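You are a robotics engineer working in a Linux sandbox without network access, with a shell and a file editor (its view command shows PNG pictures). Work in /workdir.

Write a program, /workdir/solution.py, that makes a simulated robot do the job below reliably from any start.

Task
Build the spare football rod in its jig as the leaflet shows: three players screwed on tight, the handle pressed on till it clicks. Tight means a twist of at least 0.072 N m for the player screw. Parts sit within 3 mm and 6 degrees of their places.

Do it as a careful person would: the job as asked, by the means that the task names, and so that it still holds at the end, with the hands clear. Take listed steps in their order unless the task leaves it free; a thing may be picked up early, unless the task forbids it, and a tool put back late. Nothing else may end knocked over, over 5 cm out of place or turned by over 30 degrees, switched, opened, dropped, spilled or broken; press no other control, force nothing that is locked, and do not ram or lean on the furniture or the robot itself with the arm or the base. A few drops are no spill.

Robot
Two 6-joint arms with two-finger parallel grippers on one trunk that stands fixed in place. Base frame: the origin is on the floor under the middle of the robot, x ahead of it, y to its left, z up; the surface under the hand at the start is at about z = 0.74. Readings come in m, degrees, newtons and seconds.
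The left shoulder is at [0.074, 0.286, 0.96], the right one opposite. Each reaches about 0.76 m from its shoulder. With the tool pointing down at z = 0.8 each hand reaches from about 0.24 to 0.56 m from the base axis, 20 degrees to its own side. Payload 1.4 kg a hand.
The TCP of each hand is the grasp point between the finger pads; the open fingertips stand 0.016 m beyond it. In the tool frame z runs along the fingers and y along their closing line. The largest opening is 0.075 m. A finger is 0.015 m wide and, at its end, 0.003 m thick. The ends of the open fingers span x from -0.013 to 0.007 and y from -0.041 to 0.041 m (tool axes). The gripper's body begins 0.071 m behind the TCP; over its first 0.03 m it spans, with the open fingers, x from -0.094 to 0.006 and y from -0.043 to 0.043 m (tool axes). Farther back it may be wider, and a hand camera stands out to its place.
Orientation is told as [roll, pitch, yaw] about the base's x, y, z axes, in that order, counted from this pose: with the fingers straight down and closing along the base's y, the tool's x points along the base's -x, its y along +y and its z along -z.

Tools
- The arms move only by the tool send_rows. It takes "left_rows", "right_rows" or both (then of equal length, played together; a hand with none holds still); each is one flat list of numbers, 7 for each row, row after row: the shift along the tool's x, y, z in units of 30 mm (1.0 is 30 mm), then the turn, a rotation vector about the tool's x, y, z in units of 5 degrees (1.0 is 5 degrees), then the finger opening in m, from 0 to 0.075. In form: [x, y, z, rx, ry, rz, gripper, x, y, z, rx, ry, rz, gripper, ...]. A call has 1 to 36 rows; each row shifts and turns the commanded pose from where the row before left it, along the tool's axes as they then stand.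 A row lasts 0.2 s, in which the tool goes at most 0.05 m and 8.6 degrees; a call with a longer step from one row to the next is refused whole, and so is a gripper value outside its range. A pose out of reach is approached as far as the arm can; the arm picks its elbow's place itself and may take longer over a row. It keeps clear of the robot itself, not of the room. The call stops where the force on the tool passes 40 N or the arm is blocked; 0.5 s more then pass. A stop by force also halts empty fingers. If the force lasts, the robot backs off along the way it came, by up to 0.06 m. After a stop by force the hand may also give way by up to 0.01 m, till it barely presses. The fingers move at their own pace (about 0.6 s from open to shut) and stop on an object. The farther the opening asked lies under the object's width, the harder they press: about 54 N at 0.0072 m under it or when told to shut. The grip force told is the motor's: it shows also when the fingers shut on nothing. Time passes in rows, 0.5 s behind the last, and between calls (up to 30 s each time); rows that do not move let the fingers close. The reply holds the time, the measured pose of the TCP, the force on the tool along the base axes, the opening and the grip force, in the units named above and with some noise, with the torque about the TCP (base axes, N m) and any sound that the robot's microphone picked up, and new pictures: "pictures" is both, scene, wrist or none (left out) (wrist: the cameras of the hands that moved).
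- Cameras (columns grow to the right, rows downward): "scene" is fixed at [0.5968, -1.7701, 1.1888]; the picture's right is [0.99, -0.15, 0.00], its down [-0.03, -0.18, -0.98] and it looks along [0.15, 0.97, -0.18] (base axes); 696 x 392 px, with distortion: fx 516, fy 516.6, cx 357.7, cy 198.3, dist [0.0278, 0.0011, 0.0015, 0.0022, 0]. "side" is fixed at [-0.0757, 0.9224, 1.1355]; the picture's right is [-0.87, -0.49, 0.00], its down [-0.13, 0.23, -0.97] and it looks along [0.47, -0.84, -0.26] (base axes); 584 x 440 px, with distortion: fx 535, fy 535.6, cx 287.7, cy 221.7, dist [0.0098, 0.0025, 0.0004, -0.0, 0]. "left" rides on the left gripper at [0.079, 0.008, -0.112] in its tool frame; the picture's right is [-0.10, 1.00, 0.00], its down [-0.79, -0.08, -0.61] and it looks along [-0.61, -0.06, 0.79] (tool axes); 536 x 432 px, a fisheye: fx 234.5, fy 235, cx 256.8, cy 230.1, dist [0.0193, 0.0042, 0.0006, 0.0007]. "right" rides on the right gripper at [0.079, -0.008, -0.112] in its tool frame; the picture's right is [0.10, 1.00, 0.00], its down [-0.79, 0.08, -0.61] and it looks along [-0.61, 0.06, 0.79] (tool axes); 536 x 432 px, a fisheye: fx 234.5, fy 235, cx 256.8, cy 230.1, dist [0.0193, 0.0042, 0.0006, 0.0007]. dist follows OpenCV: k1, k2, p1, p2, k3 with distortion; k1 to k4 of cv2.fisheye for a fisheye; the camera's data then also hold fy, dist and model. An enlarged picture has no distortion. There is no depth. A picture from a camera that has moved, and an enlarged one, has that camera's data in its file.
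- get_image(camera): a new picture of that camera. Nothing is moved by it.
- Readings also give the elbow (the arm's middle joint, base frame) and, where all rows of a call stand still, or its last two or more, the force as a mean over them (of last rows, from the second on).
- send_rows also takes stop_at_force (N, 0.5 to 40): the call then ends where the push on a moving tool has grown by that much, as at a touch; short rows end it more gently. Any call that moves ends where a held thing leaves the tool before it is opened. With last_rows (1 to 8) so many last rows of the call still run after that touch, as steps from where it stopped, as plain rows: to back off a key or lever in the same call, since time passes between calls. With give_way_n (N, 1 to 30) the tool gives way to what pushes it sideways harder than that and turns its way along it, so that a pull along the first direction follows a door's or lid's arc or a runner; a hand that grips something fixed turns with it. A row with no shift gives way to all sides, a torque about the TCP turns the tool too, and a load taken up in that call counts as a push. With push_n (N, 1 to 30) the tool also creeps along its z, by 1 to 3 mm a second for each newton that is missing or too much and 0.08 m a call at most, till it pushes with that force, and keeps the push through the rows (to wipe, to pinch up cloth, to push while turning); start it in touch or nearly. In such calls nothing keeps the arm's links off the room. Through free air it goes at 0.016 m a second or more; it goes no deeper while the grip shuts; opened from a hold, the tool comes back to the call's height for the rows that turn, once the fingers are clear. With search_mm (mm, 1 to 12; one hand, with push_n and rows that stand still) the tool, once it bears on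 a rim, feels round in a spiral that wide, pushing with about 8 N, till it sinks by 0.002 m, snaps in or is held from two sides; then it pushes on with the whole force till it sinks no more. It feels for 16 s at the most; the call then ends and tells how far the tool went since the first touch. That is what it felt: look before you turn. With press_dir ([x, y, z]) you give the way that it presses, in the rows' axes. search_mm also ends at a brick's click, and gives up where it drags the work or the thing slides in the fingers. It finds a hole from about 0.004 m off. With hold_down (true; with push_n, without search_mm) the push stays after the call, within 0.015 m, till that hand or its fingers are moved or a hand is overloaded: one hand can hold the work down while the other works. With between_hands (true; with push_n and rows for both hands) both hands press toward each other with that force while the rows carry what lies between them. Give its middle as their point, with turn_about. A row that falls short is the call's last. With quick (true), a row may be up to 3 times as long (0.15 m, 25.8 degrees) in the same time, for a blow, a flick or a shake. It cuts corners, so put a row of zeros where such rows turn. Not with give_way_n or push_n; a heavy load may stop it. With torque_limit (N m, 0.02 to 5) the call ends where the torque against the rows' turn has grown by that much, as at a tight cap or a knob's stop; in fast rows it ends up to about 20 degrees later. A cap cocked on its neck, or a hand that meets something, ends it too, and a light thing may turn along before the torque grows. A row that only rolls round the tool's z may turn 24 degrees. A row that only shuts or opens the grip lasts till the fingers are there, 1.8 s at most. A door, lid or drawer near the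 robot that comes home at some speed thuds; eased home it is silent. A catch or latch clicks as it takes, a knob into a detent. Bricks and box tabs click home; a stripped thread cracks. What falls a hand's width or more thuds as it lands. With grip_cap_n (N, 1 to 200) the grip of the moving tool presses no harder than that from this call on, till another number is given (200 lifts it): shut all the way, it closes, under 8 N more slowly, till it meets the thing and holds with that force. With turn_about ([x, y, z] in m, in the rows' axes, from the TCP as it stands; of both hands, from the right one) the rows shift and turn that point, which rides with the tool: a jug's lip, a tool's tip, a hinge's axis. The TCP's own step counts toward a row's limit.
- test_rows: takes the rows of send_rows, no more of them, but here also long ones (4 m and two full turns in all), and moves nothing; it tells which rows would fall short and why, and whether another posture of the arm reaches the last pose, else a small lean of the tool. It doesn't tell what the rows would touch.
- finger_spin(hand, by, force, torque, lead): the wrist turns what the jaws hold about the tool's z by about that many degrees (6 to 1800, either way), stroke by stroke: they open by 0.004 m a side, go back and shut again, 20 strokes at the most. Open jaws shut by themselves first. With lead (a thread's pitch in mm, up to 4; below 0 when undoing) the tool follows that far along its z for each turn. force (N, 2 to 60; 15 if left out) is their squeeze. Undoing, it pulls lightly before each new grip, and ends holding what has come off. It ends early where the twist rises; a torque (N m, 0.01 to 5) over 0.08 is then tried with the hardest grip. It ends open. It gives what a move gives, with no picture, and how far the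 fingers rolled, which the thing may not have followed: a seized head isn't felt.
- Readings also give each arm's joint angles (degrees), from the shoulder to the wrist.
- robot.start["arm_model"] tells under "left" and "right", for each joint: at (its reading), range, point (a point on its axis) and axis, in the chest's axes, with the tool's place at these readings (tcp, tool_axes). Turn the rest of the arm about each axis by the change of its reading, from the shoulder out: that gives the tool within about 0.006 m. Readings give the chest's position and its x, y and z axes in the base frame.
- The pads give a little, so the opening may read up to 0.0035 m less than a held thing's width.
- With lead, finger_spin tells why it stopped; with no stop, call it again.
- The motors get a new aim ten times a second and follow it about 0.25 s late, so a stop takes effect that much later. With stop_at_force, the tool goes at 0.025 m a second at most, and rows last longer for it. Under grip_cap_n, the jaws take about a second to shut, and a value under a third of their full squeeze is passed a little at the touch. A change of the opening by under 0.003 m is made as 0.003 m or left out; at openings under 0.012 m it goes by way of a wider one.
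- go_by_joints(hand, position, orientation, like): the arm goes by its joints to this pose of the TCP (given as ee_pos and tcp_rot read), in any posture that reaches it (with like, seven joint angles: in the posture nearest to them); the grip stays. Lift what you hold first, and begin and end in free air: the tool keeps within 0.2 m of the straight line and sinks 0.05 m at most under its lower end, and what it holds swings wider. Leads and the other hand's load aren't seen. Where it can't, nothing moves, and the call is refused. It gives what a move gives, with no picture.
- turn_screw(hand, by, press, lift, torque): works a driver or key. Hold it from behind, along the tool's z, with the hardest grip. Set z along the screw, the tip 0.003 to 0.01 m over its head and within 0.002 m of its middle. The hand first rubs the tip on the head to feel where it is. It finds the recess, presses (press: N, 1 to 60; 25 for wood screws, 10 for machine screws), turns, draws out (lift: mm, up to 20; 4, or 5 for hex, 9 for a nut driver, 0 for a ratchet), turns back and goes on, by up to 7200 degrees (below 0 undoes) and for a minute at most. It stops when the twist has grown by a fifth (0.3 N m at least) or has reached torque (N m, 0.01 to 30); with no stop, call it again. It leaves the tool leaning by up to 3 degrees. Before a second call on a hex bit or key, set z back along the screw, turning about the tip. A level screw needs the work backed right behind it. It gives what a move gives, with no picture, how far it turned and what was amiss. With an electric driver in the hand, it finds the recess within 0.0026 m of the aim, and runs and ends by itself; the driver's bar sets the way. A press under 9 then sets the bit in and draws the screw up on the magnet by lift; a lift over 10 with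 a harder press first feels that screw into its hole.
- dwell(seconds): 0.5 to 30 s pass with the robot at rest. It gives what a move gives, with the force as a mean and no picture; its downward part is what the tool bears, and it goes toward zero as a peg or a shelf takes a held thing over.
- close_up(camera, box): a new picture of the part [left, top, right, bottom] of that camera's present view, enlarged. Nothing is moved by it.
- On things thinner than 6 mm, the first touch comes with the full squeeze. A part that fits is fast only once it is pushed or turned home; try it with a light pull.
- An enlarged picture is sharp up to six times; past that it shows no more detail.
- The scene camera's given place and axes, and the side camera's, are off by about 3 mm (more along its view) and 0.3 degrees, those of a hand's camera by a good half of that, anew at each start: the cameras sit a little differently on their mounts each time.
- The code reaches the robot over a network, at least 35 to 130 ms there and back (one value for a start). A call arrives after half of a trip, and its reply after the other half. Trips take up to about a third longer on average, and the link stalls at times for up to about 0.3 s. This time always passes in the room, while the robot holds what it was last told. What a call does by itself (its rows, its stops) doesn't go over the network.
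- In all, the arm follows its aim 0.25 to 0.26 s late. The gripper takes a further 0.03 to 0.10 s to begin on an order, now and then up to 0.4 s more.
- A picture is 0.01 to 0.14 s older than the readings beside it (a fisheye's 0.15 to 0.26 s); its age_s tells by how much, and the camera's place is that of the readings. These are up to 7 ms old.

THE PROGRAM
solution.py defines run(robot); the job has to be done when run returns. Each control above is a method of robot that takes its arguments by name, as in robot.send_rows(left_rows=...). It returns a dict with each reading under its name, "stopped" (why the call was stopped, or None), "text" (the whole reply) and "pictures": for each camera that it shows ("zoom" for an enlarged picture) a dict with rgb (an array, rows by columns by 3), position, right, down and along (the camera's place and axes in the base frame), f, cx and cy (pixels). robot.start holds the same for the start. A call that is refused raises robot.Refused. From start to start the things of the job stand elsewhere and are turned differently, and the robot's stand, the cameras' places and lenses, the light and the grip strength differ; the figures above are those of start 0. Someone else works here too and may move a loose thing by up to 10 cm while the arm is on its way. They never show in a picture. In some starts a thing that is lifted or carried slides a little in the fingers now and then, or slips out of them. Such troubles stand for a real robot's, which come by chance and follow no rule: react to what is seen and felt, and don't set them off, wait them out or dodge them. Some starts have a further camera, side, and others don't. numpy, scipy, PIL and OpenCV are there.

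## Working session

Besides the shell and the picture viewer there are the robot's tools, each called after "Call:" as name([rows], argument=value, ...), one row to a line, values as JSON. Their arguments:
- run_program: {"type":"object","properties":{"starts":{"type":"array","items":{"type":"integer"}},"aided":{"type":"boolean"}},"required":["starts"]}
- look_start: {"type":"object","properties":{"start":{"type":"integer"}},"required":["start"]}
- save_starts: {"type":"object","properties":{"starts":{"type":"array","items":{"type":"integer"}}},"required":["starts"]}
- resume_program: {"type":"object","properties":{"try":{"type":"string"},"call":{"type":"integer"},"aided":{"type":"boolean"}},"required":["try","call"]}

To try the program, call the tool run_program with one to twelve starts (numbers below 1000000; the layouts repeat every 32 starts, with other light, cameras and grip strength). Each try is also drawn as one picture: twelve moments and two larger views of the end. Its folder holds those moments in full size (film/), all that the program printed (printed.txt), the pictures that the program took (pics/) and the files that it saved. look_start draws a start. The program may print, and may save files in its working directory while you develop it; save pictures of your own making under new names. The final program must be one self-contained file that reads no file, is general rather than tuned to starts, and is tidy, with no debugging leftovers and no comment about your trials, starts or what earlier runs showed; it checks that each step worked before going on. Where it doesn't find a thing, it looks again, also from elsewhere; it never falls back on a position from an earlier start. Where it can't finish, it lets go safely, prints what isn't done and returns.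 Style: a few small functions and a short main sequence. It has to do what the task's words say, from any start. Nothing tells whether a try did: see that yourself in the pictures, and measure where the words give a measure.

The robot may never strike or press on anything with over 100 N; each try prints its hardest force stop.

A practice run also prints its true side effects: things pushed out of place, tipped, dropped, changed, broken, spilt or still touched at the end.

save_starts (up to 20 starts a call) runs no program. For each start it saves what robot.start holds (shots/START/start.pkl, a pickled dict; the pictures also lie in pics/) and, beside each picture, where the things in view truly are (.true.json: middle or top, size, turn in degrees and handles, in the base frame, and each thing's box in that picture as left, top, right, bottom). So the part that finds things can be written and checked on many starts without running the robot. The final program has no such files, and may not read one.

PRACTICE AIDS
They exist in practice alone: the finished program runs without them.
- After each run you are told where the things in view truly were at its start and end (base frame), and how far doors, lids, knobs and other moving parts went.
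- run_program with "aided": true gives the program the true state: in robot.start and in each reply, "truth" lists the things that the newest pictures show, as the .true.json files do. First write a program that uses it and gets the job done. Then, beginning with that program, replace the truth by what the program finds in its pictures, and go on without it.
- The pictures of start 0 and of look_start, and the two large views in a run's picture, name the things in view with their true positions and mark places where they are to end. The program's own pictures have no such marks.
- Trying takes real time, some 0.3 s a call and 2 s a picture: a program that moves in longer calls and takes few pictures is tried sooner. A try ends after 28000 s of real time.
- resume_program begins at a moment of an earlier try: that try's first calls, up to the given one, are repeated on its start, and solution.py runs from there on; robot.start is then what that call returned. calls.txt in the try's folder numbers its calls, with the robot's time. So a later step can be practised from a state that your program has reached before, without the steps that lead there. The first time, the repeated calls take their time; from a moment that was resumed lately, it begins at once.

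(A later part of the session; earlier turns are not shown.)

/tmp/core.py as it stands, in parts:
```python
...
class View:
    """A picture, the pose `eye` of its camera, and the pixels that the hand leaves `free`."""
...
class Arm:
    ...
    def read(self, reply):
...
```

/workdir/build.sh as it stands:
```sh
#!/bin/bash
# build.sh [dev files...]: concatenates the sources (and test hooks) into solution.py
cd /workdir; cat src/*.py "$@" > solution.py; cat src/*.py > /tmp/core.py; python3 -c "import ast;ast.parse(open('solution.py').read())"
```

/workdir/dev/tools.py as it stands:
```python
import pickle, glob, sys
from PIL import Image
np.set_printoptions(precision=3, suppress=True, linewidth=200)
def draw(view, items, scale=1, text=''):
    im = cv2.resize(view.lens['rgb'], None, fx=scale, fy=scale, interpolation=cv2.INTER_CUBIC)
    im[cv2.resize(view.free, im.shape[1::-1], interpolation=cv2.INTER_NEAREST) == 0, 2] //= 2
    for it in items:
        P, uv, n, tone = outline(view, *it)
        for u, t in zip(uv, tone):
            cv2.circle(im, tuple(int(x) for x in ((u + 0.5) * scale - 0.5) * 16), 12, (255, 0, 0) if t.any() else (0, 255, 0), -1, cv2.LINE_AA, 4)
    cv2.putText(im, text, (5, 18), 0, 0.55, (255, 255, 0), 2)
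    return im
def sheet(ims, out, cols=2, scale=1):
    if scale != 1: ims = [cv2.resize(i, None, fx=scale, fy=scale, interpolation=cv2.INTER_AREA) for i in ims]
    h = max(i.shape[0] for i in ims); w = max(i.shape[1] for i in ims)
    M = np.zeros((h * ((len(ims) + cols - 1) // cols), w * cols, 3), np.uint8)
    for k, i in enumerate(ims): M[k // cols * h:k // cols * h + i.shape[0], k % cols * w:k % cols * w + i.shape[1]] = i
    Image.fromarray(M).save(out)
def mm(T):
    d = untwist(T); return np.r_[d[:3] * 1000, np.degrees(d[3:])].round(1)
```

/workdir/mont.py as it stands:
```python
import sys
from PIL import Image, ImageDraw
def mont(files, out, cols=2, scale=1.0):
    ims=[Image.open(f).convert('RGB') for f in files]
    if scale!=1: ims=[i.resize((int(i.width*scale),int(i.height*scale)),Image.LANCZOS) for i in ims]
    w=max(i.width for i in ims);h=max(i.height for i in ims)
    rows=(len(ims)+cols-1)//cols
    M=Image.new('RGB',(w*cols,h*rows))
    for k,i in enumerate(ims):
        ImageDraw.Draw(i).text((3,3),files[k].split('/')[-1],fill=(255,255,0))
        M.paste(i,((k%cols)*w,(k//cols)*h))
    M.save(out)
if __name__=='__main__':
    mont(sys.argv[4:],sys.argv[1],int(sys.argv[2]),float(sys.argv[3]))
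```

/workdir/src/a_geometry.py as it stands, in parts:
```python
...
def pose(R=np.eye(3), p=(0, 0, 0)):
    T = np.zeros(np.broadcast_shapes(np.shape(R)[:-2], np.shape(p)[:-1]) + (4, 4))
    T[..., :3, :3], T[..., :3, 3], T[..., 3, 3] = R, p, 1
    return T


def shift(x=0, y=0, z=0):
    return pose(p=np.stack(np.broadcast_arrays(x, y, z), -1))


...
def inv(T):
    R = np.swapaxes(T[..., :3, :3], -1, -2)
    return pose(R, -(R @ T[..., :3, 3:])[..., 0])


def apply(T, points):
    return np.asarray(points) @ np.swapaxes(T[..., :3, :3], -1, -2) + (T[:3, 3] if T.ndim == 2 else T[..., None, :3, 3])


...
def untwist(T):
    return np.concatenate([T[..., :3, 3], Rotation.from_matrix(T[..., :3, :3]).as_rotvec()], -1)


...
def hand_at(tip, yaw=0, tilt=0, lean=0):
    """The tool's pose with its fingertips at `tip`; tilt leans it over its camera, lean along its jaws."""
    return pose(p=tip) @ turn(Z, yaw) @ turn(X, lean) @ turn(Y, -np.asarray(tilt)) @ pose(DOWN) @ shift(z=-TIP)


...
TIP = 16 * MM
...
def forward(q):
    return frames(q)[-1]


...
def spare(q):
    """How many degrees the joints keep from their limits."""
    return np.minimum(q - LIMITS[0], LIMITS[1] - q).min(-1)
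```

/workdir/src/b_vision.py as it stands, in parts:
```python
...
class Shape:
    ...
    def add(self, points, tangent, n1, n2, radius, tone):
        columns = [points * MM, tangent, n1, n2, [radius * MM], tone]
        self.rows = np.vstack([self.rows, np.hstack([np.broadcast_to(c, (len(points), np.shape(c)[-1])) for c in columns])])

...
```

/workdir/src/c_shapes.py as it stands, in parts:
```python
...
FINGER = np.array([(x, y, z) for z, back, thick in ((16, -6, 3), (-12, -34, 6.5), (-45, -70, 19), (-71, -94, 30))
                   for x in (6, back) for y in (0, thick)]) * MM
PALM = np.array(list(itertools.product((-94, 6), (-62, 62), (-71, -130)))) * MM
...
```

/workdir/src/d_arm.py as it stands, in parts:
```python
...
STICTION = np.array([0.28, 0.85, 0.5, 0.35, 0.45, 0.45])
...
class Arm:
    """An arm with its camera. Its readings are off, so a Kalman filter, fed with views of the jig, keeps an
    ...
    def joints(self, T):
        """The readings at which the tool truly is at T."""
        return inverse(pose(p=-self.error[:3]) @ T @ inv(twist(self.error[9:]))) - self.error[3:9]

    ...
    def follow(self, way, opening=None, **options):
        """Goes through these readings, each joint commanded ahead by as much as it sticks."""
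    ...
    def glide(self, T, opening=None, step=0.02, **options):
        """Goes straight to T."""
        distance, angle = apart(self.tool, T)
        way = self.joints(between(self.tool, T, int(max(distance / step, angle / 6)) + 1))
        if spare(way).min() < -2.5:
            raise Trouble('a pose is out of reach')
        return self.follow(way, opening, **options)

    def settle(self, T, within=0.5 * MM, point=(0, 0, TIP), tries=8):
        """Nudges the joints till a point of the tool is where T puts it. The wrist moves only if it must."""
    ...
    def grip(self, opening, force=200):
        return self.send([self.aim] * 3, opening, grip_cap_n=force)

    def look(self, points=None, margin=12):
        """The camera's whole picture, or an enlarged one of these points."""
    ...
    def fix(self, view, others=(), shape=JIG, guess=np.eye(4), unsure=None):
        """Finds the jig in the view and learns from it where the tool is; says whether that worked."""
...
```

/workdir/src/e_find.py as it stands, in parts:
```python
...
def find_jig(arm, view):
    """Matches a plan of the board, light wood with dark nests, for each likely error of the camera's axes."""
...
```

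```bash
cd /workdir && P=runs/003_start0/pics; python3 mont.py /tmp/a.png 3 0.8 $P/027_zoom.png $P/031_zoom.png $P/037_zoom.png $P/040_zoom.png $P/041_zoom.png $P/044_zoom.png $P/047_zoom.png $P/051_zoom.png $P/056_zoom.png; cat shots/0/pics/000_right.true.json | python3 -c "
import json,sys
d=json.load(sys.stdin)
for t in (d if isinstance(d,list) else d.get('things',d)): print(t)"
```

```text
{'name': 'drilled steel rod', 'centre': [0.651, 0.099, 0.762], 'size': [0.016, 0.016, 0.6], 'yaw': 90.0, 'tilt': 90, 'foot_top_z': [0.754, 0.77], 'box': [279, 284, 456, 308]}
{'name': 'player back half', 'centre': [0.334, 0.304, 0.749], 'size': [0.03, 0.112, 0.018], 'yaw': -5.0, 'tilt': 0, 'foot_top_z': [0.74, 0.758], 'box': [473, 191, 499, 209]}
{'name': 'player front half', 'centre': [0.36, -0.09, 0.747], 'size': [0.03, 0.112, 0.014], 'yaw': -23.0, 'tilt': 0, 'foot_top_z': [0.74, 0.754], 'box': [330, 173, 378, 209]}
{'name': 'player back half', 'centre': [0.346, 0.144, 0.749], 'size': [0.03, 0.112, 0.018], 'yaw': 101.0, 'tilt': 0, 'foot_top_z': [0.74, 0.758], 'box': [435, 172, 461, 222]}
{'name': 'player front half', 'centre': [0.631, -0.278, 0.747], 'size': [0.03, 0.112, 0.014], 'yaw': 2.0, 'tilt': 0, 'foot_top_z': [0.74, 0.754], 'box': [222, 285, 270, 299]}
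{'name': 'player back half', 'centre': [0.348, 0.067, 0.749], 'size': [0.03, 0.112, 0.018], 'yaw': -78.0, 'tilt': 0, 'foot_top_z': [0.74, 0.758], 'box': [410, 167, 438, 220]}
{'name': 'player front half', 'centre': [0.373, -0.443, 0.747], 'size': [0.03, 0.112, 0.014], 'yaw': 83.0, 'tilt': 0, 'foot_top_z': [0.74, 0.754], 'box': [145, 160, 168, 221]}
{'name': 'player screw', 'centre': [0.344, -0.223, 0.743], 'size': [0.009, 0.009, 0.031], 'yaw': -136.0, 'tilt': 85, 'foot_top_z': [0.736, 0.75], 'box': [279, 170, 293, 188]}
{'name': 'player screw', 'centre': [0.288, -0.232, 0.743], 'size': [0.009, 0.009, 0.031], 'yaw': -94.0, 'tilt': 85, 'foot_top_z': [0.736, 0.75], 'box': [282, 136, 289, 156]}
{'name': 'player screw', 'centre': [0.339, -0.278, 0.743], 'size': [0.009, 0.009, 0.031], 'yaw': 148.0, 'tilt': 85, 'foot_top_z': [0.736, 0.75], 'box': [243, 170, 263, 177]}
{'name': 'rod handle', 'centre': [0.548, -0.288, 0.756], 'size': [0.031, 0.031, 0.1], 'yaw': -107.0, 'tilt': 90, 'foot_top_z': [0.74, 0.771], 'box': [218, 259, 268, 283]}
{'name': 'screw block', 'centre': [0.435, -0.29, 0.75], 'size': [0.1, 0.04, 0.02], 'yaw': -90.0, 'tilt': 0, 'foot_top_z': [0.74, 0.76], 'box': [216, 213, 273, 238]}
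{'name': 'electric cross screwdriver', 'centre': [0.55, -0.441, 0.899], 'size': [0.042, 0.042, 0.134], 'yaw': 0.0, 'tilt': 0, 'foot_top_z': [0.832, 0.966], 'box': [132, 349, 147, 365]}
{'name': 'electric cross screwdriver shaft', 'centre': [0.55, -0.44, 0.795], 'moves': 'turns', 'axis': [0.0, -0.01, 1.0], 'pivot': [0.55, -0.44, 0.746], 'now': -0.0, 'shut_open': [0.0, 360.0]}
{'name': 'tool block', 'centre': [0.55, -0.44, 0.775], 'size': [0.105, 0.07, 0.07], 'yaw': 0.0, 'tilt': 0, 'foot_top_z': [0.74, 0.81], 'box': [185, 270, 194, 303]}
```

View /tmp/a.png

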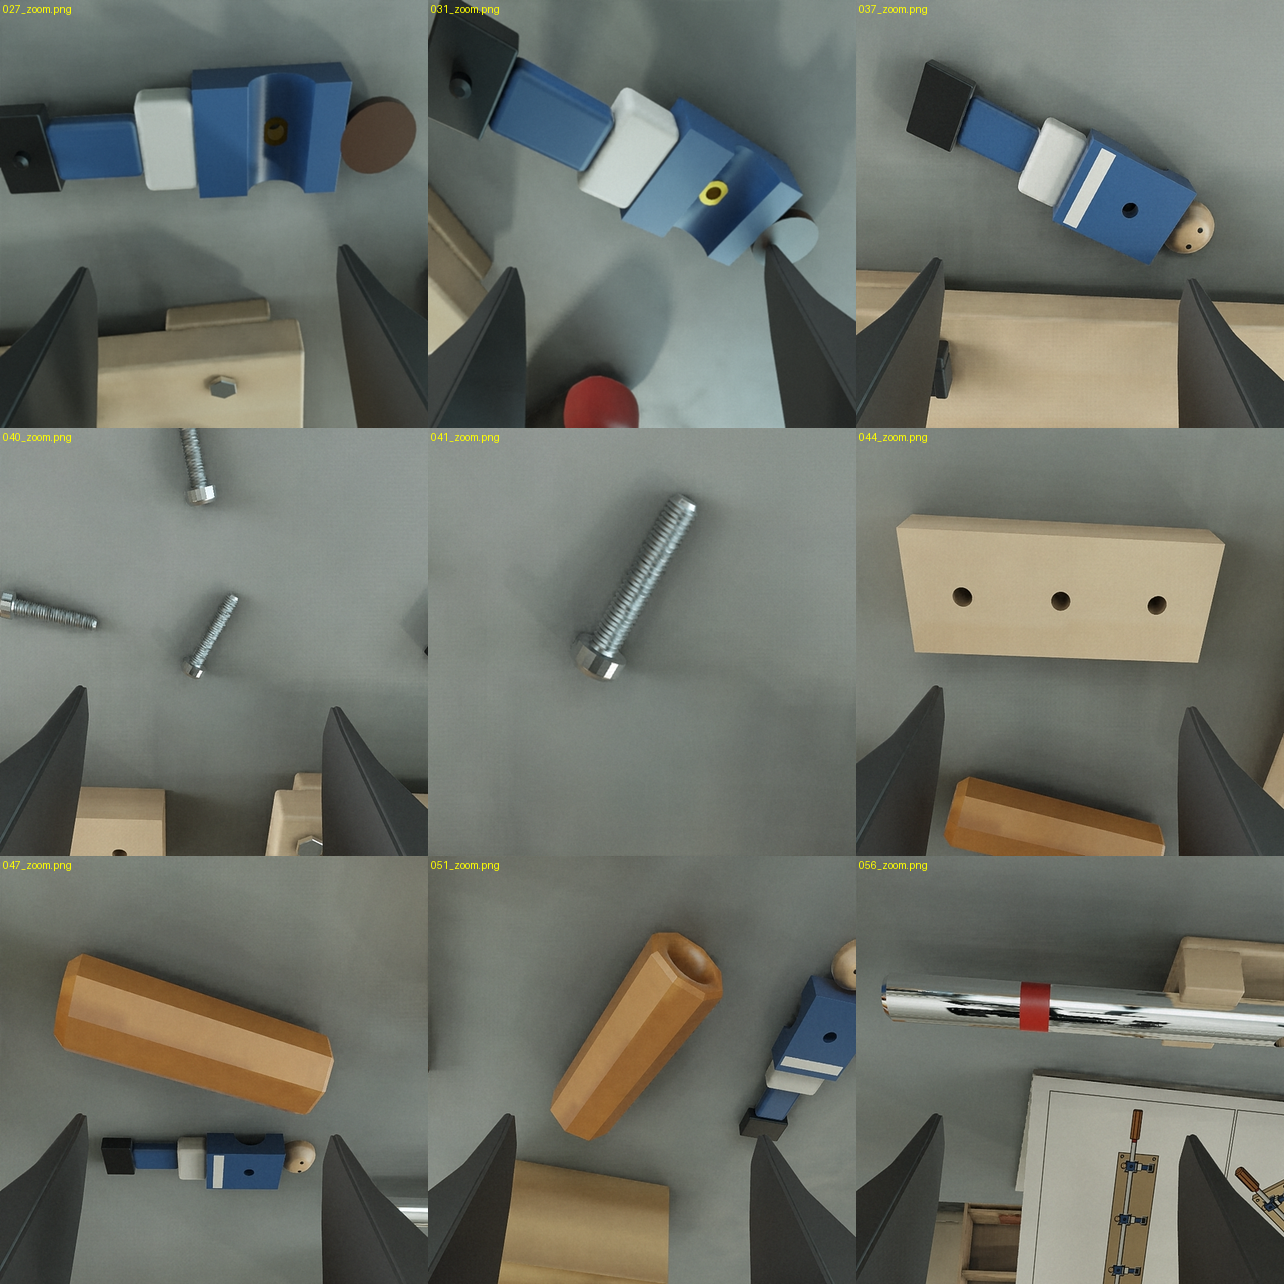

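```bash
cd /workdir && cat > dev/hooks.py <<'EOF'


# ---- dev hooks
import pickle
np.set_printoptions(precision=2, suppress=True, linewidth=200)
LOG = []
def mm(T):
    d = untwist(T); return np.r_[d[:3] * 1000, np.degrees(d[3:])].round(1)
def keep(tag, view, arm, **more):
    LOG.append(dict(tag=tag, lens=view.lens, eye=view.eye, free=np.packbits(view.free), held=view.held, tool=arm.tool, width=arm.width, hand=arm.hand, q=arm.q, **more))
def dump():
    pickle.dump(LOG, open('log.pkl', 'wb'))
EOF
cat > dev/e4.py <<'EOF'

def travel(arm, T, opening=None):
    q = arm.joints(T)
    if spare(q) < 0:
        print('unreachable', q); return False
    n = int(np.abs(q - arm.q).max() / 5) + 1
    arm.follow(np.linspace(arm.q, q, n + 1)[1:], opening)
    return True

def aimed(arm, P, dist, yaw, tilt, lean=0, ahead=0.035):
    T = hand_at((0, 0, 0), yaw, tilt, lean)
    return pose(p=P - apply(T, (ahead - dist * 0.45, 0, TIP + dist))) @ T

def run(robot):
    arms = L, R = Arm(robot, 'left'), Arm(robot, 'right')
    for a in arms:
        print(find_jig(a, a.look()), a.error)
    block = [t for t in robot.start['truth'] if t['name'] == 'screw block'][0]['centre']
    origin = np.array([block[0] + 0.055, block[1] + 0.33, 0.798])
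    truth = [(t['name'], np.array(t['centre']) - origin, t.get('yaw')) for t in robot.start['truth']]
    def park(a):
        s = 1 if a.hand == 'left' else -1
        q = np.array([s * 45, 0, 105, 75, 0, 0.0])
        a.follow(np.linspace(a.q, q, 20)[1:])
    park(R)
    for a in arms:
        s = 1 if a.hand == 'left' else -1
        for tip, yaw, tilt, y in (((-.12, .1, .10), 0, 15, .19), ((-.08, -.02, .08), -70, 15, 0), ((-.08, .05, .07), 40, 25, .1), ((-.06, 0, .05), 0, 35, 0)):
            tip = np.array(tip)
            if s < 0:
                tip = tip * (1, -1, 1) + (-.02, -.19, 0); y = -0.19; yaw = -yaw
            T = hand_at(tip, yaw, tilt)
            if not travel(a, T): continue
            print('arrive', mm(inv(T) @ a.tool))
            before = a.tool
            v = a.look(np.array([[-.09, y - .12, -.018], [.05, y + .12, -.018]]))
            print(a.hand, a.fix(v), mm(inv(before) @ a.tool), a.error[:3] * 1000, a.error[3:9])
            keep('jig', v, a)
            n0 = a.reply['clock']
            print('settle', a.settle(T), mm(inv(T) @ a.tool), round(a.reply['clock'] - n0, 1))
        for w in (0.075, 0.03, 0.012, 0.075):
            a.grip(w)
            v = a.look(apply(a.tool, [[0, s_ * (w / 2 + .008), z] for s_ in (1, -1) for z in (TIP, -0.02)]))
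            keep('finger', v, a)
        done = set()
        for name, P, yaw in truth:
            mine = (P[1] + origin[1] > 0) == (s > 0)
            if name in done or not mine or name not in ('player back half', 'player front half', 'player screw', 'rod handle', 'drilled steel rod'): continue
            done.add(name)
            spots = [P + (0, d, 0) for d in (0.19, 0, 0.26)] if 'steel' in name else [P]
            for P in spots:
              for vy, tilt in ((0, 35), (70, 10), (-70, 10), (35, 45), (-35, 45), (0, -5)) if len(spots) == 1 else ((0, 35), (-60, 30)):
                T = aimed(a, P, 0.075, vy, tilt)
                low = min(apply(T, FINGER)[:, 2].min(), apply(T, PALM)[:, 2].min())
                T = shift(z=max(0, 0.02 - low)) @ T
                if not travel(a, T): continue
                r = 0.02 if 'screw' in name else 0.05
                v = a.look(P + np.array([[r, r, 0], [-r, r, 0], [r, -r, 0], [-r, -r, 0]]))
                keep(name, v, a, P=P, yaw=yaw)
        a.glide(shift(z=0.06) @ a.tool) if spare(a.joints(shift(z=0.06) @ a.tool)) > 0 else None
        park(a)
    dump()
EOF
./build.sh dev/hooks.py dev/e4.py; python3 - <<'EOF'
import pickle
for s in (0,1,2,3):
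    st=pickle.load(open(f'/workdir/shots/{s}/start.pkl','rb'))
    import json,glob
    seen={}
    for f in glob.glob(f'/workdir/shots/{s}/pics/*.true.json'):
        d=json.load(open(f))
        for t in (d if isinstance(d,list) else d.get('things',d)): seen[(t['name'],tuple(t['centre']))]=t.get('yaw')
    print(s,[(k[0][-10:],k[1][:2],v) for k,v in sorted(seen.items())])
EOF
```

```text
0 [(' steel rod', (0.651, 0.099), 90.0), ('crewdriver', (0.55, -0.441), 0.0), ('iver shaft', (0.55, -0.44), None), (' back half', (0.334, 0.304), -5.0), (' back half', (0.346, 0.144), 101.0), (' back half', (0.348, 0.067), -78.0), ('front half', (0.36, -0.09), -23.0), ('front half', (0.373, -0.443), 83.0), ('front half', (0.631, -0.278), 2.0), ('ayer screw', (0.288, -0.232), -94.0), ('ayer screw', (0.339, -0.278), 148.0), ('ayer screw', (0.344, -0.223), -136.0), ('rod handle', (0.548, -0.288), -107.0), ('crew block', (0.435, -0.29), -90.0), ('tool block', (0.55, -0.44), 0.0)]
1 [(' steel rod', (0.632, 0.296), 95.0), ('crewdriver', (0.55, -0.291), 0.0), ('iver shaft', (0.55, -0.29), None), (' back half', (0.333, 0.276), -153.0), (' back half', (0.354, 0.423), 157.0), (' back half', (0.355, 0.115), -135.0), ('front half', (0.304, -0.02), 162.0), ('front half', (0.355, -0.252), -176.0), ('front half', (0.382, -0.03), 179.0), ('ayer screw', (0.316, -0.123), -150.0), ('rod handle', (0.528, -0.181), -71.0), ('rod rest', (0.632, 0.296), -85.0), ('crew block', (0.435, -0.14), -90.0), ('tool block', (0.55, -0.29), 0.0), ('in; red: o', (0.55, -0.296), None)]
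2 [(' steel rod', (0.645, 0.197), 89.0), ('crewdriver', (0.55, -0.341), 0.0), ('iver shaft', (0.55, -0.34), None), (' back half', (0.329, 0.484), -15.0), (' back half', (0.343, 0.183), 135.0), (' back half', (0.358, 0.339), 19.0), ('front half', (0.346, -0.051), -73.0), ('front half', (0.354, 0.066), -66.0), ('front half', (0.386, -0.362), 80.0), ('ayer screw', (0.346, -0.162), -88.0), ('ayer screw', (0.453, -0.29), 148.0), ('rod handle', (0.516, -0.16), -110.0), ('crew block', (0.435, -0.19), -90.0), ('tool block', (0.55, -0.34), 0.0), ('in; red: o', (0.55, -0.345), None)]
3 [(' steel rod', (0.58, 0.068), 92.0), ('crewdriver', (0.5, -0.391), 0.0), ('iver shaft', (0.5, -0.39), None), (' back half', (0.253, 0.509), -171.0), (' back half', (0.292, 0.311), -18.0), (' back half', (0.332, 0.117), -177.0), ('front half', (0.293, -0.204), 65.0), ('front half', (0.298, -0.001), 83.0), ('front half', (0.355, -0.404), -106.0), ('ayer screw', (0.257, -0.32), 117.0), ('ayer screw', (0.285, -0.12), 143.0), ('ayer screw', (0.337, -0.304), 166.0), ('rod handle', (0.516, -0.234), -95.0), ('crew block', (0.385, -0.24), -90.0), ('tool block', (0.5, -0.39), 0.0), ('in; red: o', (0.5, -0.396), None)]
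```

Call:
run_program(starts=[0], aided=true)

```text
start 0: the program ran to its end; ended at 193 s after 159 calls; force stops 0; side effects: rod tools was pushed out of place; rod tools is still touched; picture: runs/006_start0/film.png
truly, at the start (base frame, m): drilled steel rod middle [0.651, 0.099, 0.762], turned 90.0 degrees; player back half middle [0.334, 0.304, 0.749], turned -5.0 degrees; player front half middle [0.36, -0.09, 0.747], turned -23.0 degrees; player back half middle [0.346, 0.144, 0.749], turned 101.0 degrees; player front half middle [0.631, -0.278, 0.747], turned 2.0 degrees; player back half middle [0.348, 0.067, 0.749], turned -78.0 degrees; player front half middle [0.373, -0.443, 0.747], turned 83.0 degrees; player screw middle [0.344, -0.223, 0.743], turned -136.0 degrees; player screw middle [0.288, -0.232, 0.743], turned -94.0 degrees; player screw middle [0.339, -0.278, 0.743], turned 148.0 degrees; rod handle middle [0.548, -0.288, 0.756], turned -107.0 degrees; screw block middle [0.435, -0.29, 0.75], turned -90.0 degrees; electric cross screwdriver middle [0.55, -0.441, 0.899], turned 0.0 degrees; electric cross screwdriver shaft middle [0.55, -0.44, 0.795], turned to -0.0 degrees (shut 0.0, open 360.0); tool block middle [0.55, -0.44, 0.775], turned 0.0 degrees
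truly, at the end (base frame, m): drilled steel rod middle [0.651, 0.099, 0.762], turned 90.0 degrees; player back half middle [0.334, 0.304, 0.749], turned -5.0 degrees; player front half middle [0.36, -0.09, 0.747], turned -23.0 degrees; player back half middle [0.346, 0.144, 0.749], turned 101.0 degrees; player front half middle [0.631, -0.278, 0.747], turned 2.0 degrees; player back half middle [0.348, 0.067, 0.749], turned -78.0 degrees; player front half middle [0.373, -0.443, 0.747], turned 83.0 degrees; player screw middle [0.344, -0.223, 0.743], turned -136.0 degrees; player screw middle [0.288, -0.232, 0.743], turned -94.0 degrees; player screw middle [0.339, -0.278, 0.743], turned 148.0 degrees; rod handle middle [0.548, -0.288, 0.756], turned -107.0 degrees; screw block middle [0.435, -0.29, 0.75], turned -90.0 degrees; electric cross screwdriver shaft middle [0.488, -0.476, 0.795], turned to -0.0 degrees (shut 0.0, open 360.0); tool block middle [0.488, -0.475, 0.775], turned -5.0 degrees; way bar (green end pushed in: it drives in; red: o middle [0.487, -0.481, 0.848], slid to 0.005 (shut -0.005, open 0.005); cross screwdriver middle [0.481, 0.425, 0.755], turned 21.0 degrees
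truly, parts that move: electric cross screwdriver shaft turns from 0 (shut) to 360 (open) degrees: -0 at the start, -0 to -0 on the way, -0 at the end; way bar (green end pushed in: it drives in; red: o slides from -5 (shut) to 5 (open) mm: 5 at the start, 5 to 5 on the way, 5 at the end
True [-0.44  0.26  0.16 -0.02 -0.64 -0.45  0.11  1.14  0.66 -0.    0.   -0.   -0.   -0.    0.  ]
True [-0.43 -0.34  0.16 -0.14 -0.24 -0.29  1.99  1.94  1.77  0.    0.   -0.   -0.    0.    0.  ]
arrive [ 0.3  2.  -0.5 -0.2 -0.1  0.1]
left True [ 1.6  2.5  1.3  0.4 -0.5  0.3] [-439.41  259.09  164.46] [ 0.07 -0.5  -0.36 -0.55  1.07  1.01]
settle False [-2.8 -0.3 -0.7  0.1 -0.2 -0.5] 6.7
arrive [-0.2 -1.2  0.2 -0.1  0.1  0. ]
left True [-0.8 -3.3  1.   0.2  0.1  0.2] [-439.21  261.78  165.36] [-0.5  -0.27 -0.36 -0.79  1.2   0.54]
settle False [ 1.2 -0.3  0.9  0.   0.1 -0. ] 6.9
arrive [ 0.3  0.2  1.9 -0.   0.2 -0.2]
left True [-0.7  1.4 -1.7 -0.7  0.1 -0.5] [-439.96  259.86  166.14] [-0.18 -0.3  -0.31 -0.63  1.14  0.68]
settle False [-0.4 -0.6 -0.2  0.  -0.1  0.4] 6.9
arrive [1.1 0.6 0.5 0.2 0.2 0.2]
left True [ 0.5  1.5 -1.4  0.4  0.3  0.8] [-439.37  260.51  168.01] [-0.23 -0.27  0.02 -0.95  1.04  0.82]
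settle False [-0.2 -0.1  0.4 -0.1  0.  -0.4] 7.0
unreachable [  6.99  78.04  13.74  76.55 -28.41  62.7 ]
unreachable [-12.36  78.35  13.74  67.76 -22.64  42.44]
unreachable [ 13.98  78.3   13.74  79.97 -29.73  70.57]
arrive [0.8 0.5 1.  0.1 0.3 0.1]
right True [ 3.3 -0.1 -1.6  0.5  0.1  0.5] [-429.45 -342.21  166.58] [-0.29 -0.14 -0.18  1.82  1.69  1.95]
settle False [-0.2 -1.2  0.1 -0.2 -0.2  0.1] 7.0
arrive [ 1.7  2.4  1.7 -0.4  0.1  0.1]
right True [ 5.5 -2.2 -3.3 -0.5  0.7 -0.4] [-423.24 -344.9   167.19] [-0.13 -0.88  0.54  2.38  1.8   1.97]
settle False [-1.5 -0.5 -0.9  0.3 -0.1  0. ] 6.8
arrive [-1.9 -1.4  0.5  0.  -0.1  0. ]
right True [ 1.2  1.8 -1.   0.1 -0.   0.1] [-423.64 -344.45  167.  ] [-0.07 -0.8   0.36  2.47  1.74  2.07]
settle False [-1.  -0.1  0.2 -0.1  0.2 -0.2] 7.2
arrive [ 0.8 -0.6 -0.5  0.2  0.1 -0.1]
right True [ 2.4 -1.1  0.2  0.3 -0.  -0.5] [-423.87 -344.24  167.86] [-0.13 -0.72  0.6   2.18  1.71  1.91]
settle False [ 3.4 -1.7  0.1  0.2  0.4  0.2] 6.8
unreachable [ 1.83 78.49 13.16 91.29 -1.57 -0.23]
```

```bash
cd /workdir && cat > dev/e5.py <<'EOF'

def run(robot):
    L, R = Arm(robot, 'left'), Arm(robot, 'right')
    R.follow(np.linspace(R.q, [-45, 0, 105, 75, 0, 0.0], 20)[1:])
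    a = L
    find_jig(a, a.look())
    send = a.send
    def logged(aims, *args, **kw):
        q0, aim0 = a.q, a.aim
        r = send(aims, *args, **kw)
        LOG.append((q0, aim0, a.q, a.aim, np.array(a.reply['left_joint angles'])))
        return r
    a.send = logged
    T = hand_at((-.02, .1, .06), 0, 25)
    a.glide(T)
    print('lead', a.aim - a.q)
    for k in range(3):
        a.send(a.aim); print('rest', a.aim - a.q)
    for j in range(6):
        print('joint', j)
        for d in [0.1] * 14 + [-0.1] * 22 if j != 1 else [0.15] * 14 + [-0.15] * 22:
            q0 = a.q
            a.send(a.aim + d * np.eye(6)[j])
            print('  ', d, 'moved', (a.q - q0).round(2) + 0, 'lead', round((a.aim - a.q)[j], 2))
    print(a.reply['text'])
    dump()
EOF
./build.sh dev/hooks.py dev/e5.py
```

```text
(no output)
```

Call:
run_program(starts=[0], aided=true)

```text
start 0: the program ran to its end; ended at 183 s after 222 calls; force stops 0; side effects: none; picture: runs/007_start0/film.png
truly, at the start (base frame, m): drilled steel rod middle [0.651, 0.099, 0.762], turned 90.0 degrees; player back half middle [0.334, 0.304, 0.749], turned -5.0 degrees; player front half middle [0.36, -0.09, 0.747], turned -23.0 degrees; player back half middle [0.346, 0.144, 0.749], turned 101.0 degrees; player front half middle [0.631, -0.278, 0.747], turned 2.0 degrees; player back half middle [0.348, 0.067, 0.749], turned -78.0 degrees; player front half middle [0.373, -0.443, 0.747], turned 83.0 degrees; player screw middle [0.344, -0.223, 0.743], turned -136.0 degrees; player screw middle [0.288, -0.232, 0.743], turned -94.0 degrees; player screw middle [0.339, -0.278, 0.743], turned 148.0 degrees; rod handle middle [0.548, -0.288, 0.756], turned -107.0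 degrees; screw block middle [0.435, -0.29, 0.75], turned -90.0 degrees; electric cross screwdriver middle [0.55, -0.441, 0.899], turned 0.0 degrees; electric cross screwdriver shaft middle [0.55, -0.44, 0.795], turned to -0.0 degrees (shut 0.0, open 360.0); tool block middle [0.55, -0.44, 0.775], turned 0.0 degrees
truly, at the end (base frame, m): drilled steel rod middle [0.651, 0.099, 0.762], turned 90.0 degrees; player back half middle [0.334, 0.304, 0.749], turned -5.0 degrees; player front half middle [0.36, -0.09, 0.747], turned -23.0 degrees; player back half middle [0.346, 0.144, 0.749], turned 101.0 degrees; player front half middle [0.631, -0.278, 0.747], turned 2.0 degrees; player back half middle [0.348, 0.067, 0.749], turned -78.0 degrees; player front half middle [0.373, -0.443, 0.747], turned 83.0 degrees; player screw middle [0.344, -0.223, 0.743], turned -136.0 degrees; player screw middle [0.288, -0.232, 0.743], turned -94.0 degrees; player screw middle [0.339, -0.278, 0.743], turned 148.0 degrees; rod handle middle [0.548, -0.288, 0.756], turned -107.0 degrees; rod rest middle [0.651, 0.099, 0.751], turned -90.0 degrees; cross screwdriver middle [0.481, 0.425, 0.755], turned 21.0 degrees; electric cross screwdriver middle [0.55, -0.441, 0.899], turned 0.0 degrees; screw block middle [0.435, -0.29, 0.75], turned -90.0 degrees; spare rod leaflet middle [0.835, 0.05, 0.873], turned -95.0 degrees
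truly, parts that move: electric cross screwdriver shaft turns from 0 (shut) to 360 (open) degrees: -0 at the start, -0 to -0 on the way, -0 at the end
5
   0.1 moved [0. 0. 0. 0. 0. 0.] lead 0.35
   0.1 moved [0. 0. 0. 0. 0. 0.] lead 0.45
   0.1 moved [ 0.06  0.   -0.02  0.01 -0.03  0.06] lead 0.49
   0.1 moved [ 0.01  0.03 -0.02  0.01  0.05  0.1 ] lead 0.49
   0.1 moved [-0.01  0.   -0.03  0.03  0.01 -0.01] lead 0.61
   0.1 moved [ 0.   -0.05  0.08 -0.09 -0.19  0.64] lead 0.06
   0.1 moved [-0.01  0.01 -0.01  0.01  0.01 -0.01] lead 0.17
   0.1 moved [ 0.07 -0.02  0.02  0.02  0.07  0.06] lead 0.21
   -0.1 moved [0. 0. 0. 0. 0. 0.] lead 0.11
   -0.1 moved [-0.03 -0.01 -0.01  0.02  0.01 -0.03] lead 0.04
   -0.1 moved [0. 0. 0. 0. 0. 0.] lead -0.06
   -0.1 moved [ 0.01  0.02 -0.03  0.01  0.    0.  ] lead -0.16
   -0.1 moved [-0.16  0.05 -0.05  0.12  0.03 -0.17] lead -0.1
   -0.1 moved [ 0.03 -0.06  0.12 -0.16  0.02  0.05] lead -0.24
   -0.1 moved [ 0.   -0.01 -0.01  0.02  0.    0.  ] lead -0.34
   -0.1 moved [-0.12 -0.02  0.18 -0.27 -0.01 -0.09] lead -0.36
   -0.1 moved [ 0.12 -0.05  0.03  0.1  -0.08  0.1 ] lead -0.55
   -0.1 moved [ 0.13 -0.02  0.04 -0.05 -0.08 -0.24] lead -0.41
   -0.1 moved [-0.09  0.01 -0.02  0.02  0.04 -0.08] lead -0.43
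   -0.1 moved [ 0.03 -0.01 -0.02  0.02 -0.01  0.03] lead -0.56
   -0.1 moved [0. 0. 0. 0. 0. 0.] lead -0.66
   -0.1 moved [-0.09  0.06 -0.02 -0.03  0.04 -0.09] lead -0.67
   -0.1 moved [ 0.08 -0.04  0.05 -0.03 -0.06 -0.29] lead -0.48
   -0.1 moved [ 0.01  0.02 -0.03  0.01  0.    0.  ] lead -0.58
   -0.1 moved [0. 0. 0. 0. 0. 0.] lead -0.68
   -0.1 moved [-0.02  0.05 -0.09  0.15  0.   -0.3 ] lead -0.48
   -0.1 moved [-0.01  0.01 -0.01  0.01  0.01 -0.01] lead -0.57
   -0.1 moved [-0.01 -0.06  0.09 -0.13  0.04  0.01] lead -0.67
   -0.1 moved [ 0.01  0.   -0.02  0.09 -0.06 -0.37] lead -0.41
   -0.1 moved [ 0.04  0.02 -0.03  0.01 -0.01  0.03] lead -0.54
clock: 182.9
left_ee_pos: [0.4714, 0.1358, 0.8671]
left_tcp_rot: [-1.7, -25.0, 0.0]
left_force: [-0.9, 0.3, -0.6]
left_torque: [0.02, -0.02, -0.01]
left_grip_width: 0.075
left_grip_force: 0.1
left_joint angles: [22.7, 28.7, 0.0, 95.4, 32.0, 97.8, 20.7]
left_elbow: [0.1948, 0.243, 1.1919]
right_ee_pos: [0.2192, -0.4656, 0.9777]
right_tcp_rot: [-0.4, 0.2, -44.8]
right_force: [-0.3, 0.0, 1.5]
right_torque: [-0.02, 0.0, -0.01]
right_grip_width: 0.075
right_grip_force: 0.0
right_joint angles: [-45.7, 0.5, 0.0, 104.7, 75.0, 90.4, -0.9]
right_elbow: [0.0749, -0.3159, 1.224]
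left joints allow a turn about the tool's z of: [140.0, -100.0]
chest position: [0.0, 0.0, 0.96]
chest axes: [[1.0, 0.0, 0.0], [0.0, 1.0, 0.0], [0.0, 0.0, 1.0]]
```

```bash
cd /workdir && python3 - <<'EOF'
import pickle, numpy as np
import matplotlib; matplotlib.use('Agg'); import matplotlib.pyplot as plt
L=pickle.load(open('runs/007_start0/log.pkl','rb'))[4:]
f,ax=plt.subplots(2,3,figsize=(13,7))
for j in range(6):
    d=L[36*j:36*j+36]
    aim=np.array([x[3] for x in d]); q=np.array([x[2] for x in d])
    a=ax.flat[j]; a.plot(aim[:,j]-aim[0,j],'k')
    for k in range(6): a.plot(q[:,k]-aim[0,k],'.-',lw=2 if k==j else .5,ms=4 if k==j else 1,label=str(k))
    a.grid(); a.set_title(str(j))
ax.flat[0].legend(); plt.tight_layout(); plt.savefig('/tmp/a.png',dpi=90)
EOF
```

```text
Traceback (most recent call last):
  File "<stdin>", line 2, in <module>
ModuleNotFoundError: No module named 'matplotlib'
```

View /tmp/a.png

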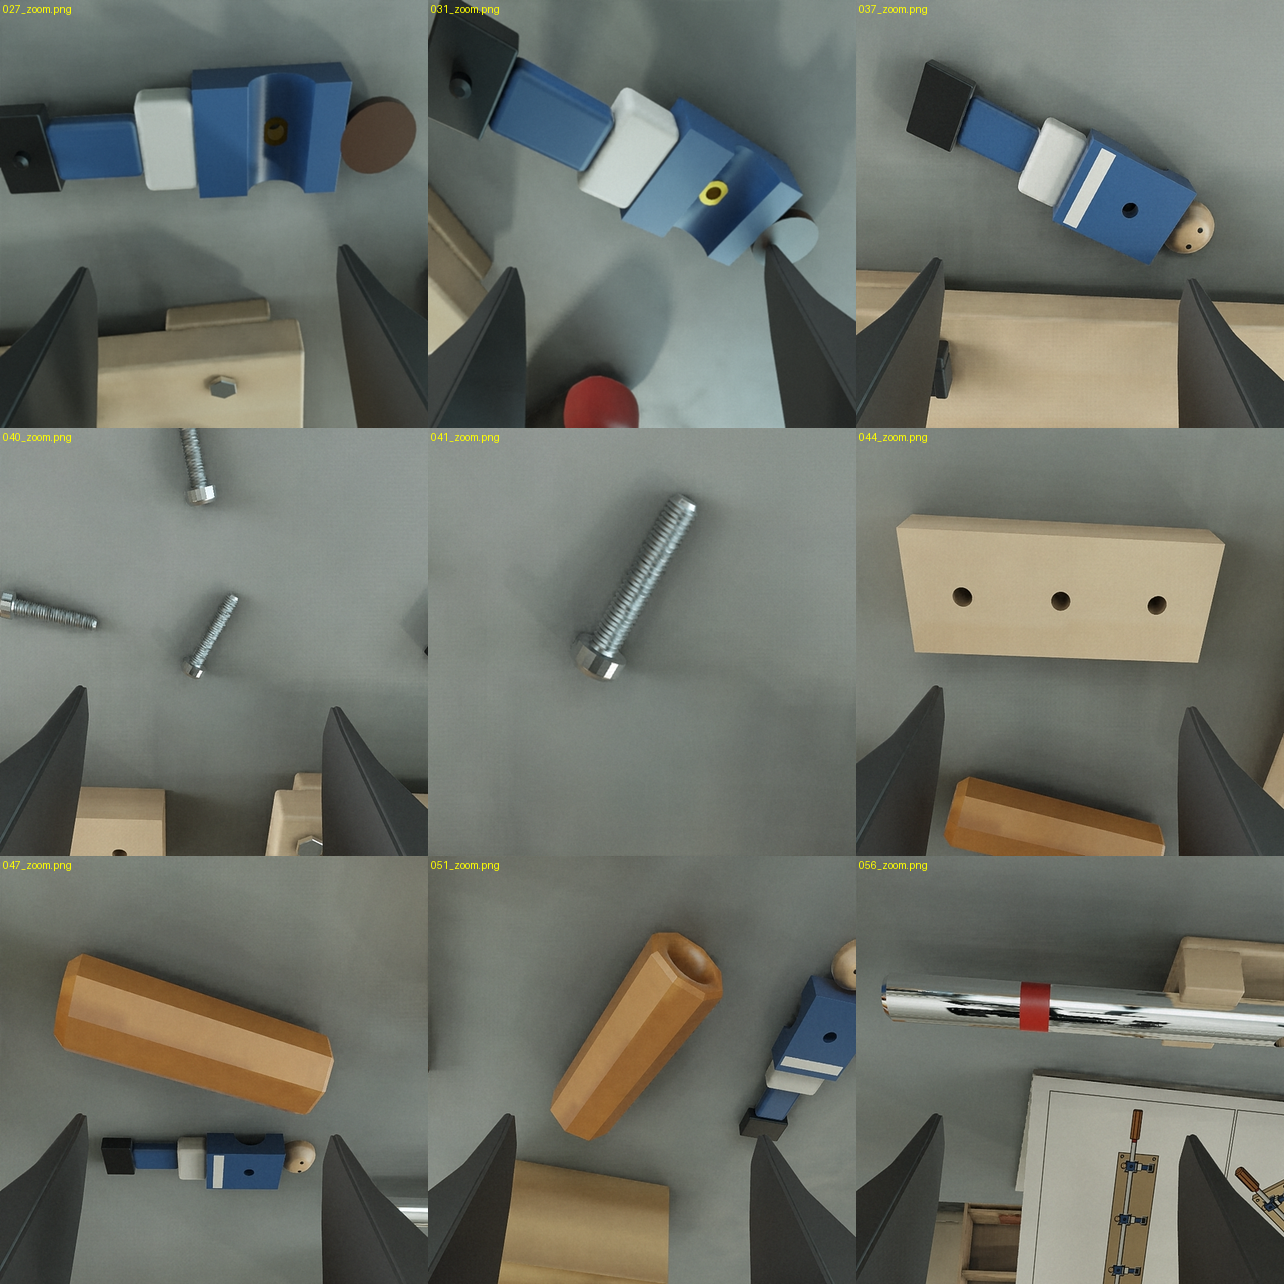

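```bash
cd /workdir && cat >> dev/tools.py <<'EOF'
COL = [(200,0,0),(0,150,0),(0,0,220),(200,140,0),(160,0,160),(0,160,160),(0,0,0)]
def plot(series, title='', size=(430, 300), xs=None):
    im = np.full((size[1], size[0], 3), 255, np.uint8)
    lo = min(np.nanmin(s) for s in series); hi = max(np.nanmax(s) for s in series) + 1e-9
    xs = xs if xs is not None else [np.arange(len(s)) for s in series]
    x0 = min(np.min(x) for x in xs); x1 = max(np.max(x) for x in xs) + 1e-9
    f = lambda x, y: np.c_[40 + (np.asarray(x) - x0) / (x1 - x0) * (size[0] - 50), size[1] - 15 - (np.asarray(y) - lo) / (hi - lo) * (size[1] - 35)].astype(np.int32)
    for v in np.linspace(lo, hi, 6):
        p = f([x0, x1], [v, v]); cv2.line(im, tuple(map(int, p[0])), tuple(map(int, p[1])), (220,) * 3); cv2.putText(im, '%.2f' % v, (0, int(p[0, 1])), 0, 0.35, (0, 0, 0))
    for k, (x, s) in enumerate(zip(xs, series)):
        cv2.polylines(im, [f(x, s)], False, COL[k % 7], 1, cv2.LINE_AA)
    cv2.putText(im, title + '  x:%.1f..%.1f' % (x0, x1), (60, 12), 0, 0.45, (0, 0, 0)); return im
def load(path):
    out = []
    for r in pickle.load(open(path, 'rb')):
        if isinstance(r, dict) and 'lens' in r:
            v = View(r['lens'], r['eye']); v.held = r['held']
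            v.free = np.unpackbits(r['free'])[:v.free.size].reshape(v.free.shape); r['view'] = v
        out.append(r)
    return out
EOF
cat > /tmp/h.py <<'EOF'
exec(open('/tmp/core.py').read()); exec(open('/workdir/dev/tools.py').read())
EOF
cp /tmp/h.py dev/h.py
python3 - <<'EOF'
exec(open('/workdir/dev/h.py').read())
L=pickle.load(open('/workdir/runs/007_start0/log.pkl','rb'))[4:]
ims=[]
for j in range(6):
    d=L[36*j:36*j+36]
    aim=np.array([x[3] for x in d]); q=np.array([x[2] for x in d])
    ims.append(plot([q[:,k]-aim[0,k] for k in range(6)]+[aim[:,j]-aim[0,j]],str(j)))
sheet(ims,'/tmp/a.png',3)
for j in (0,2):
  print(np.array([x[4] for x in L[36*j:36*j+36]]).T[[0,1,3,4,5,6]])
EOF
```

```text
[[22.2 22.  21.9 21.8 21.8 21.7 21.6 21.5 21.5 21.2 21.1 21.  20.8 20.7 20.7 20.7 20.7 20.9 20.8 20.9 20.9 21.  21.1 21.2 21.2 21.3 21.5 21.6 21.7 21.9 22.  22.  22.1 22.2 22.3 22.3]
 [28.7 28.7 28.7 28.8 28.8 28.8 28.8 28.8 28.8 28.8 28.8 28.8 28.9 28.9 28.9 28.9 28.9 28.9 28.9 28.9 28.9 28.9 28.9 28.9 28.9 28.9 28.9 28.9 28.9 28.9 28.9 28.9 28.9 28.9 28.9 28.9]
 [96.4 96.4 96.4 96.4 96.4 96.4 96.4 96.4 96.4 96.5 96.5 96.5 96.5 96.5 96.5 96.5 96.5 96.5 96.5 96.5 96.5 96.5 96.5 96.5 96.5 96.5 96.5 96.5 96.5 96.5 96.5 96.5 96.5 96.5 96.5 96.5]
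 [33.3 33.3 33.3 33.3 33.  32.9 32.9 32.9 32.9 32.8 32.8 32.8 32.8 32.8 32.8 32.8 32.8 32.8 32.8 32.8 32.8 32.8 32.8 32.8 32.8 32.8 32.8 32.8 32.8 32.8 32.8 32.8 32.8 32.8 32.8 32.8]
 [98.3 98.3 98.3 98.3 98.6 98.5 98.5 98.5 98.5 98.5 98.5 98.5 98.5 98.5 98.5 98.5 98.5 98.5 98.5 98.5 98.5 98.5 98.5 98.5 98.5 98.4 98.5 98.5 98.5 98.5 98.4 98.4 98.4 98.4 98.5 98.4]
 [20.9 20.7 20.7 20.6 20.6 20.5 20.5 20.5 20.5 20.5 20.5 20.5 20.5 20.4 20.4 20.4 20.4 20.4 20.4 20.4 20.2 20.2 20.3 20.3 20.3 20.2 20.3 20.3 20.3 20.4 20.3 20.3 20.3 20.4 20.4 20.2]]
[[22.6 22.6 22.7 22.6 22.7 22.6 22.6 22.7 22.7 22.7 22.7 22.7 22.7 22.7 22.7 22.6 22.6 22.5 22.6 22.6 22.6 22.6 22.7 22.7 22.6 22.6 22.5 22.6 22.6 22.6 22.7 22.7 22.7 22.7 22.7 22.7]
 [29.1 29.1 29.  29.  29.  29.  28.9 28.9 28.9 28.9 28.8 28.9 28.8 28.8 28.8 28.8 28.8 28.8 28.8 28.8 28.8 28.8 28.8 28.8 28.8 28.8 28.8 28.8 28.8 28.8 28.8 28.8 28.8 28.8 28.8 28.8]
 [96.4 96.4 96.6 96.6 96.6 96.7 97.  97.  97.  97.1 97.3 97.4 97.5 97.8 97.8 97.8 97.6 97.6 97.6 97.6 97.4 97.3 97.1 97.1 97.  96.9 96.8 96.8 96.5 96.3 96.3 96.2 96.2 96.1 96.1 96. ]
 [32.8 32.8 32.7 32.9 32.8 32.8 32.8 32.8 32.8 32.8 32.7 32.7 32.7 32.6 32.7 32.8 32.8 32.7 32.7 32.7 32.8 32.8 32.8 32.8 32.9 32.9 32.9 32.9 32.9 33.  32.9 32.9 32.9 32.9 32.9 32.9]
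 [98.5 98.5 98.5 98.5 98.5 98.5 98.5 98.5 98.5 98.5 98.6 98.5 98.5 98.5 98.5 98.5 98.5 98.4 98.5 98.5 98.5 98.5 98.6 98.6 98.4 98.5 98.5 98.5 98.5 98.5 98.5 98.5 98.5 98.5 98.5 98.5]
 [20.5 20.5 20.4 20.5 20.5 20.4 20.4 20.4 20.4 20.4 20.5 20.4 20.5 20.4 20.4 20.4 20.4 20.4 20.5 20.5 20.5 20.5 20.5 20.5 20.4 20.5 20.4 20.4 20.3 20.4 20.4 20.4 20.4 20.4 20.4 20.4]]
```

View /tmp/a.png

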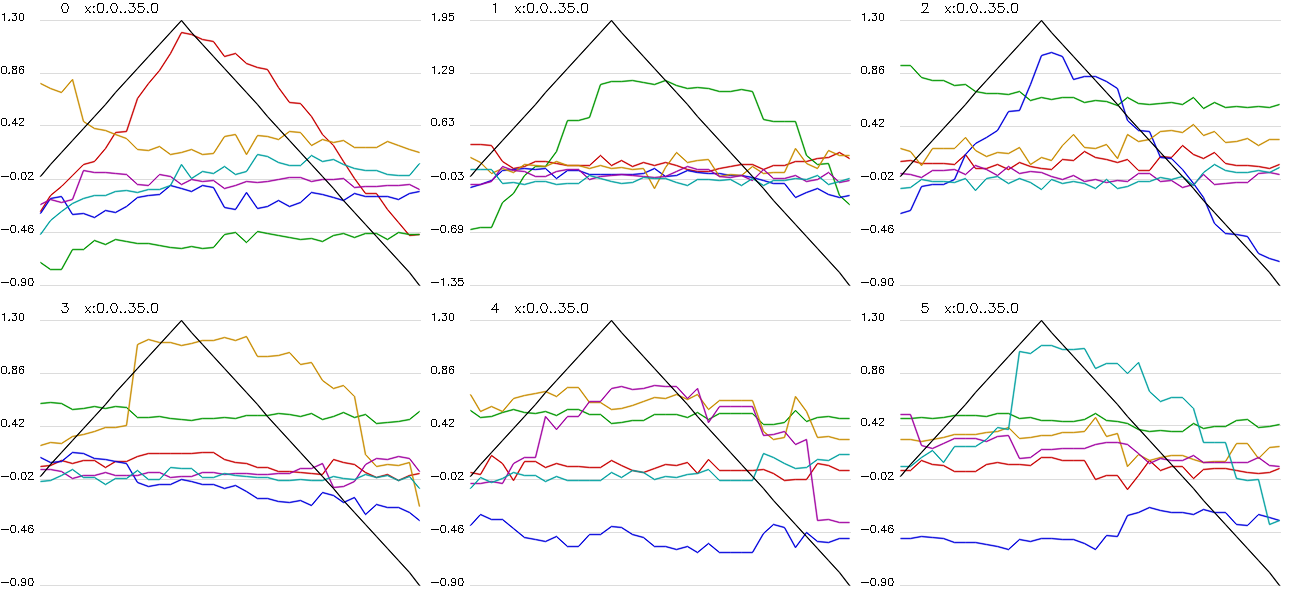

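```bash
cd /workdir && cat > dev/e5.py <<'EOF'

def run(robot):
    L, R = Arm(robot, 'left'), Arm(robot, 'right')
    R.follow(np.linspace(R.q, [-45, 0, 105, 75, 0, 0.0], 20)[1:])
    a = L
    find_jig(a, a.look())
    rng = np.random.default_rng(0)
    for T in (hand_at((-.02, .1, .06), 0, 25), hand_at((.0, -.05, .06), -30, 50)):
        a.glide(T)
        q0 = a.joints(T)
        up = a.joints(shift(z=0.012) @ T) - q0
        print('up', up)
        B = np.sign(up) * np.maximum(np.abs(up), 1.5)
        S = STICTION
        ways = {'up3': [up, up, up, up * .67, up * .33, 0 * up],
                'B1': [B, B, B, 0 * B], 'B4': [B, B, B, B * .75, B * .5, B * .25, 0 * B],
                'B10': [B, B] + [B * k / 10 for k in range(10, -1, -1)],
                'dither': [S * k * (-1) ** i for i, k in enumerate(np.linspace(3, 0, 12))],
                'dither2': [S * k * (-1) ** (i // 2) for i, k in enumerate(np.linspace(2.2, 0, 16))]}
        for name, way in ways.items():
            E, Q = [], []
            for k in range(12):
                q = q0 + rng.normal(size=6) * 0.15
                a.send(q + np.array(way))
                E.append((forward(a.q) - forward(q))[:3, 3] * 1000); Q.append(a.q - q)
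            print(name, 'mean', np.mean(E, 0), 'sd', np.std(E, 0), 'q', np.mean(Q, 0), np.std(Q, 0))
EOF
./build.sh dev/hooks.py dev/e5.py
```

```text
(no output)
```

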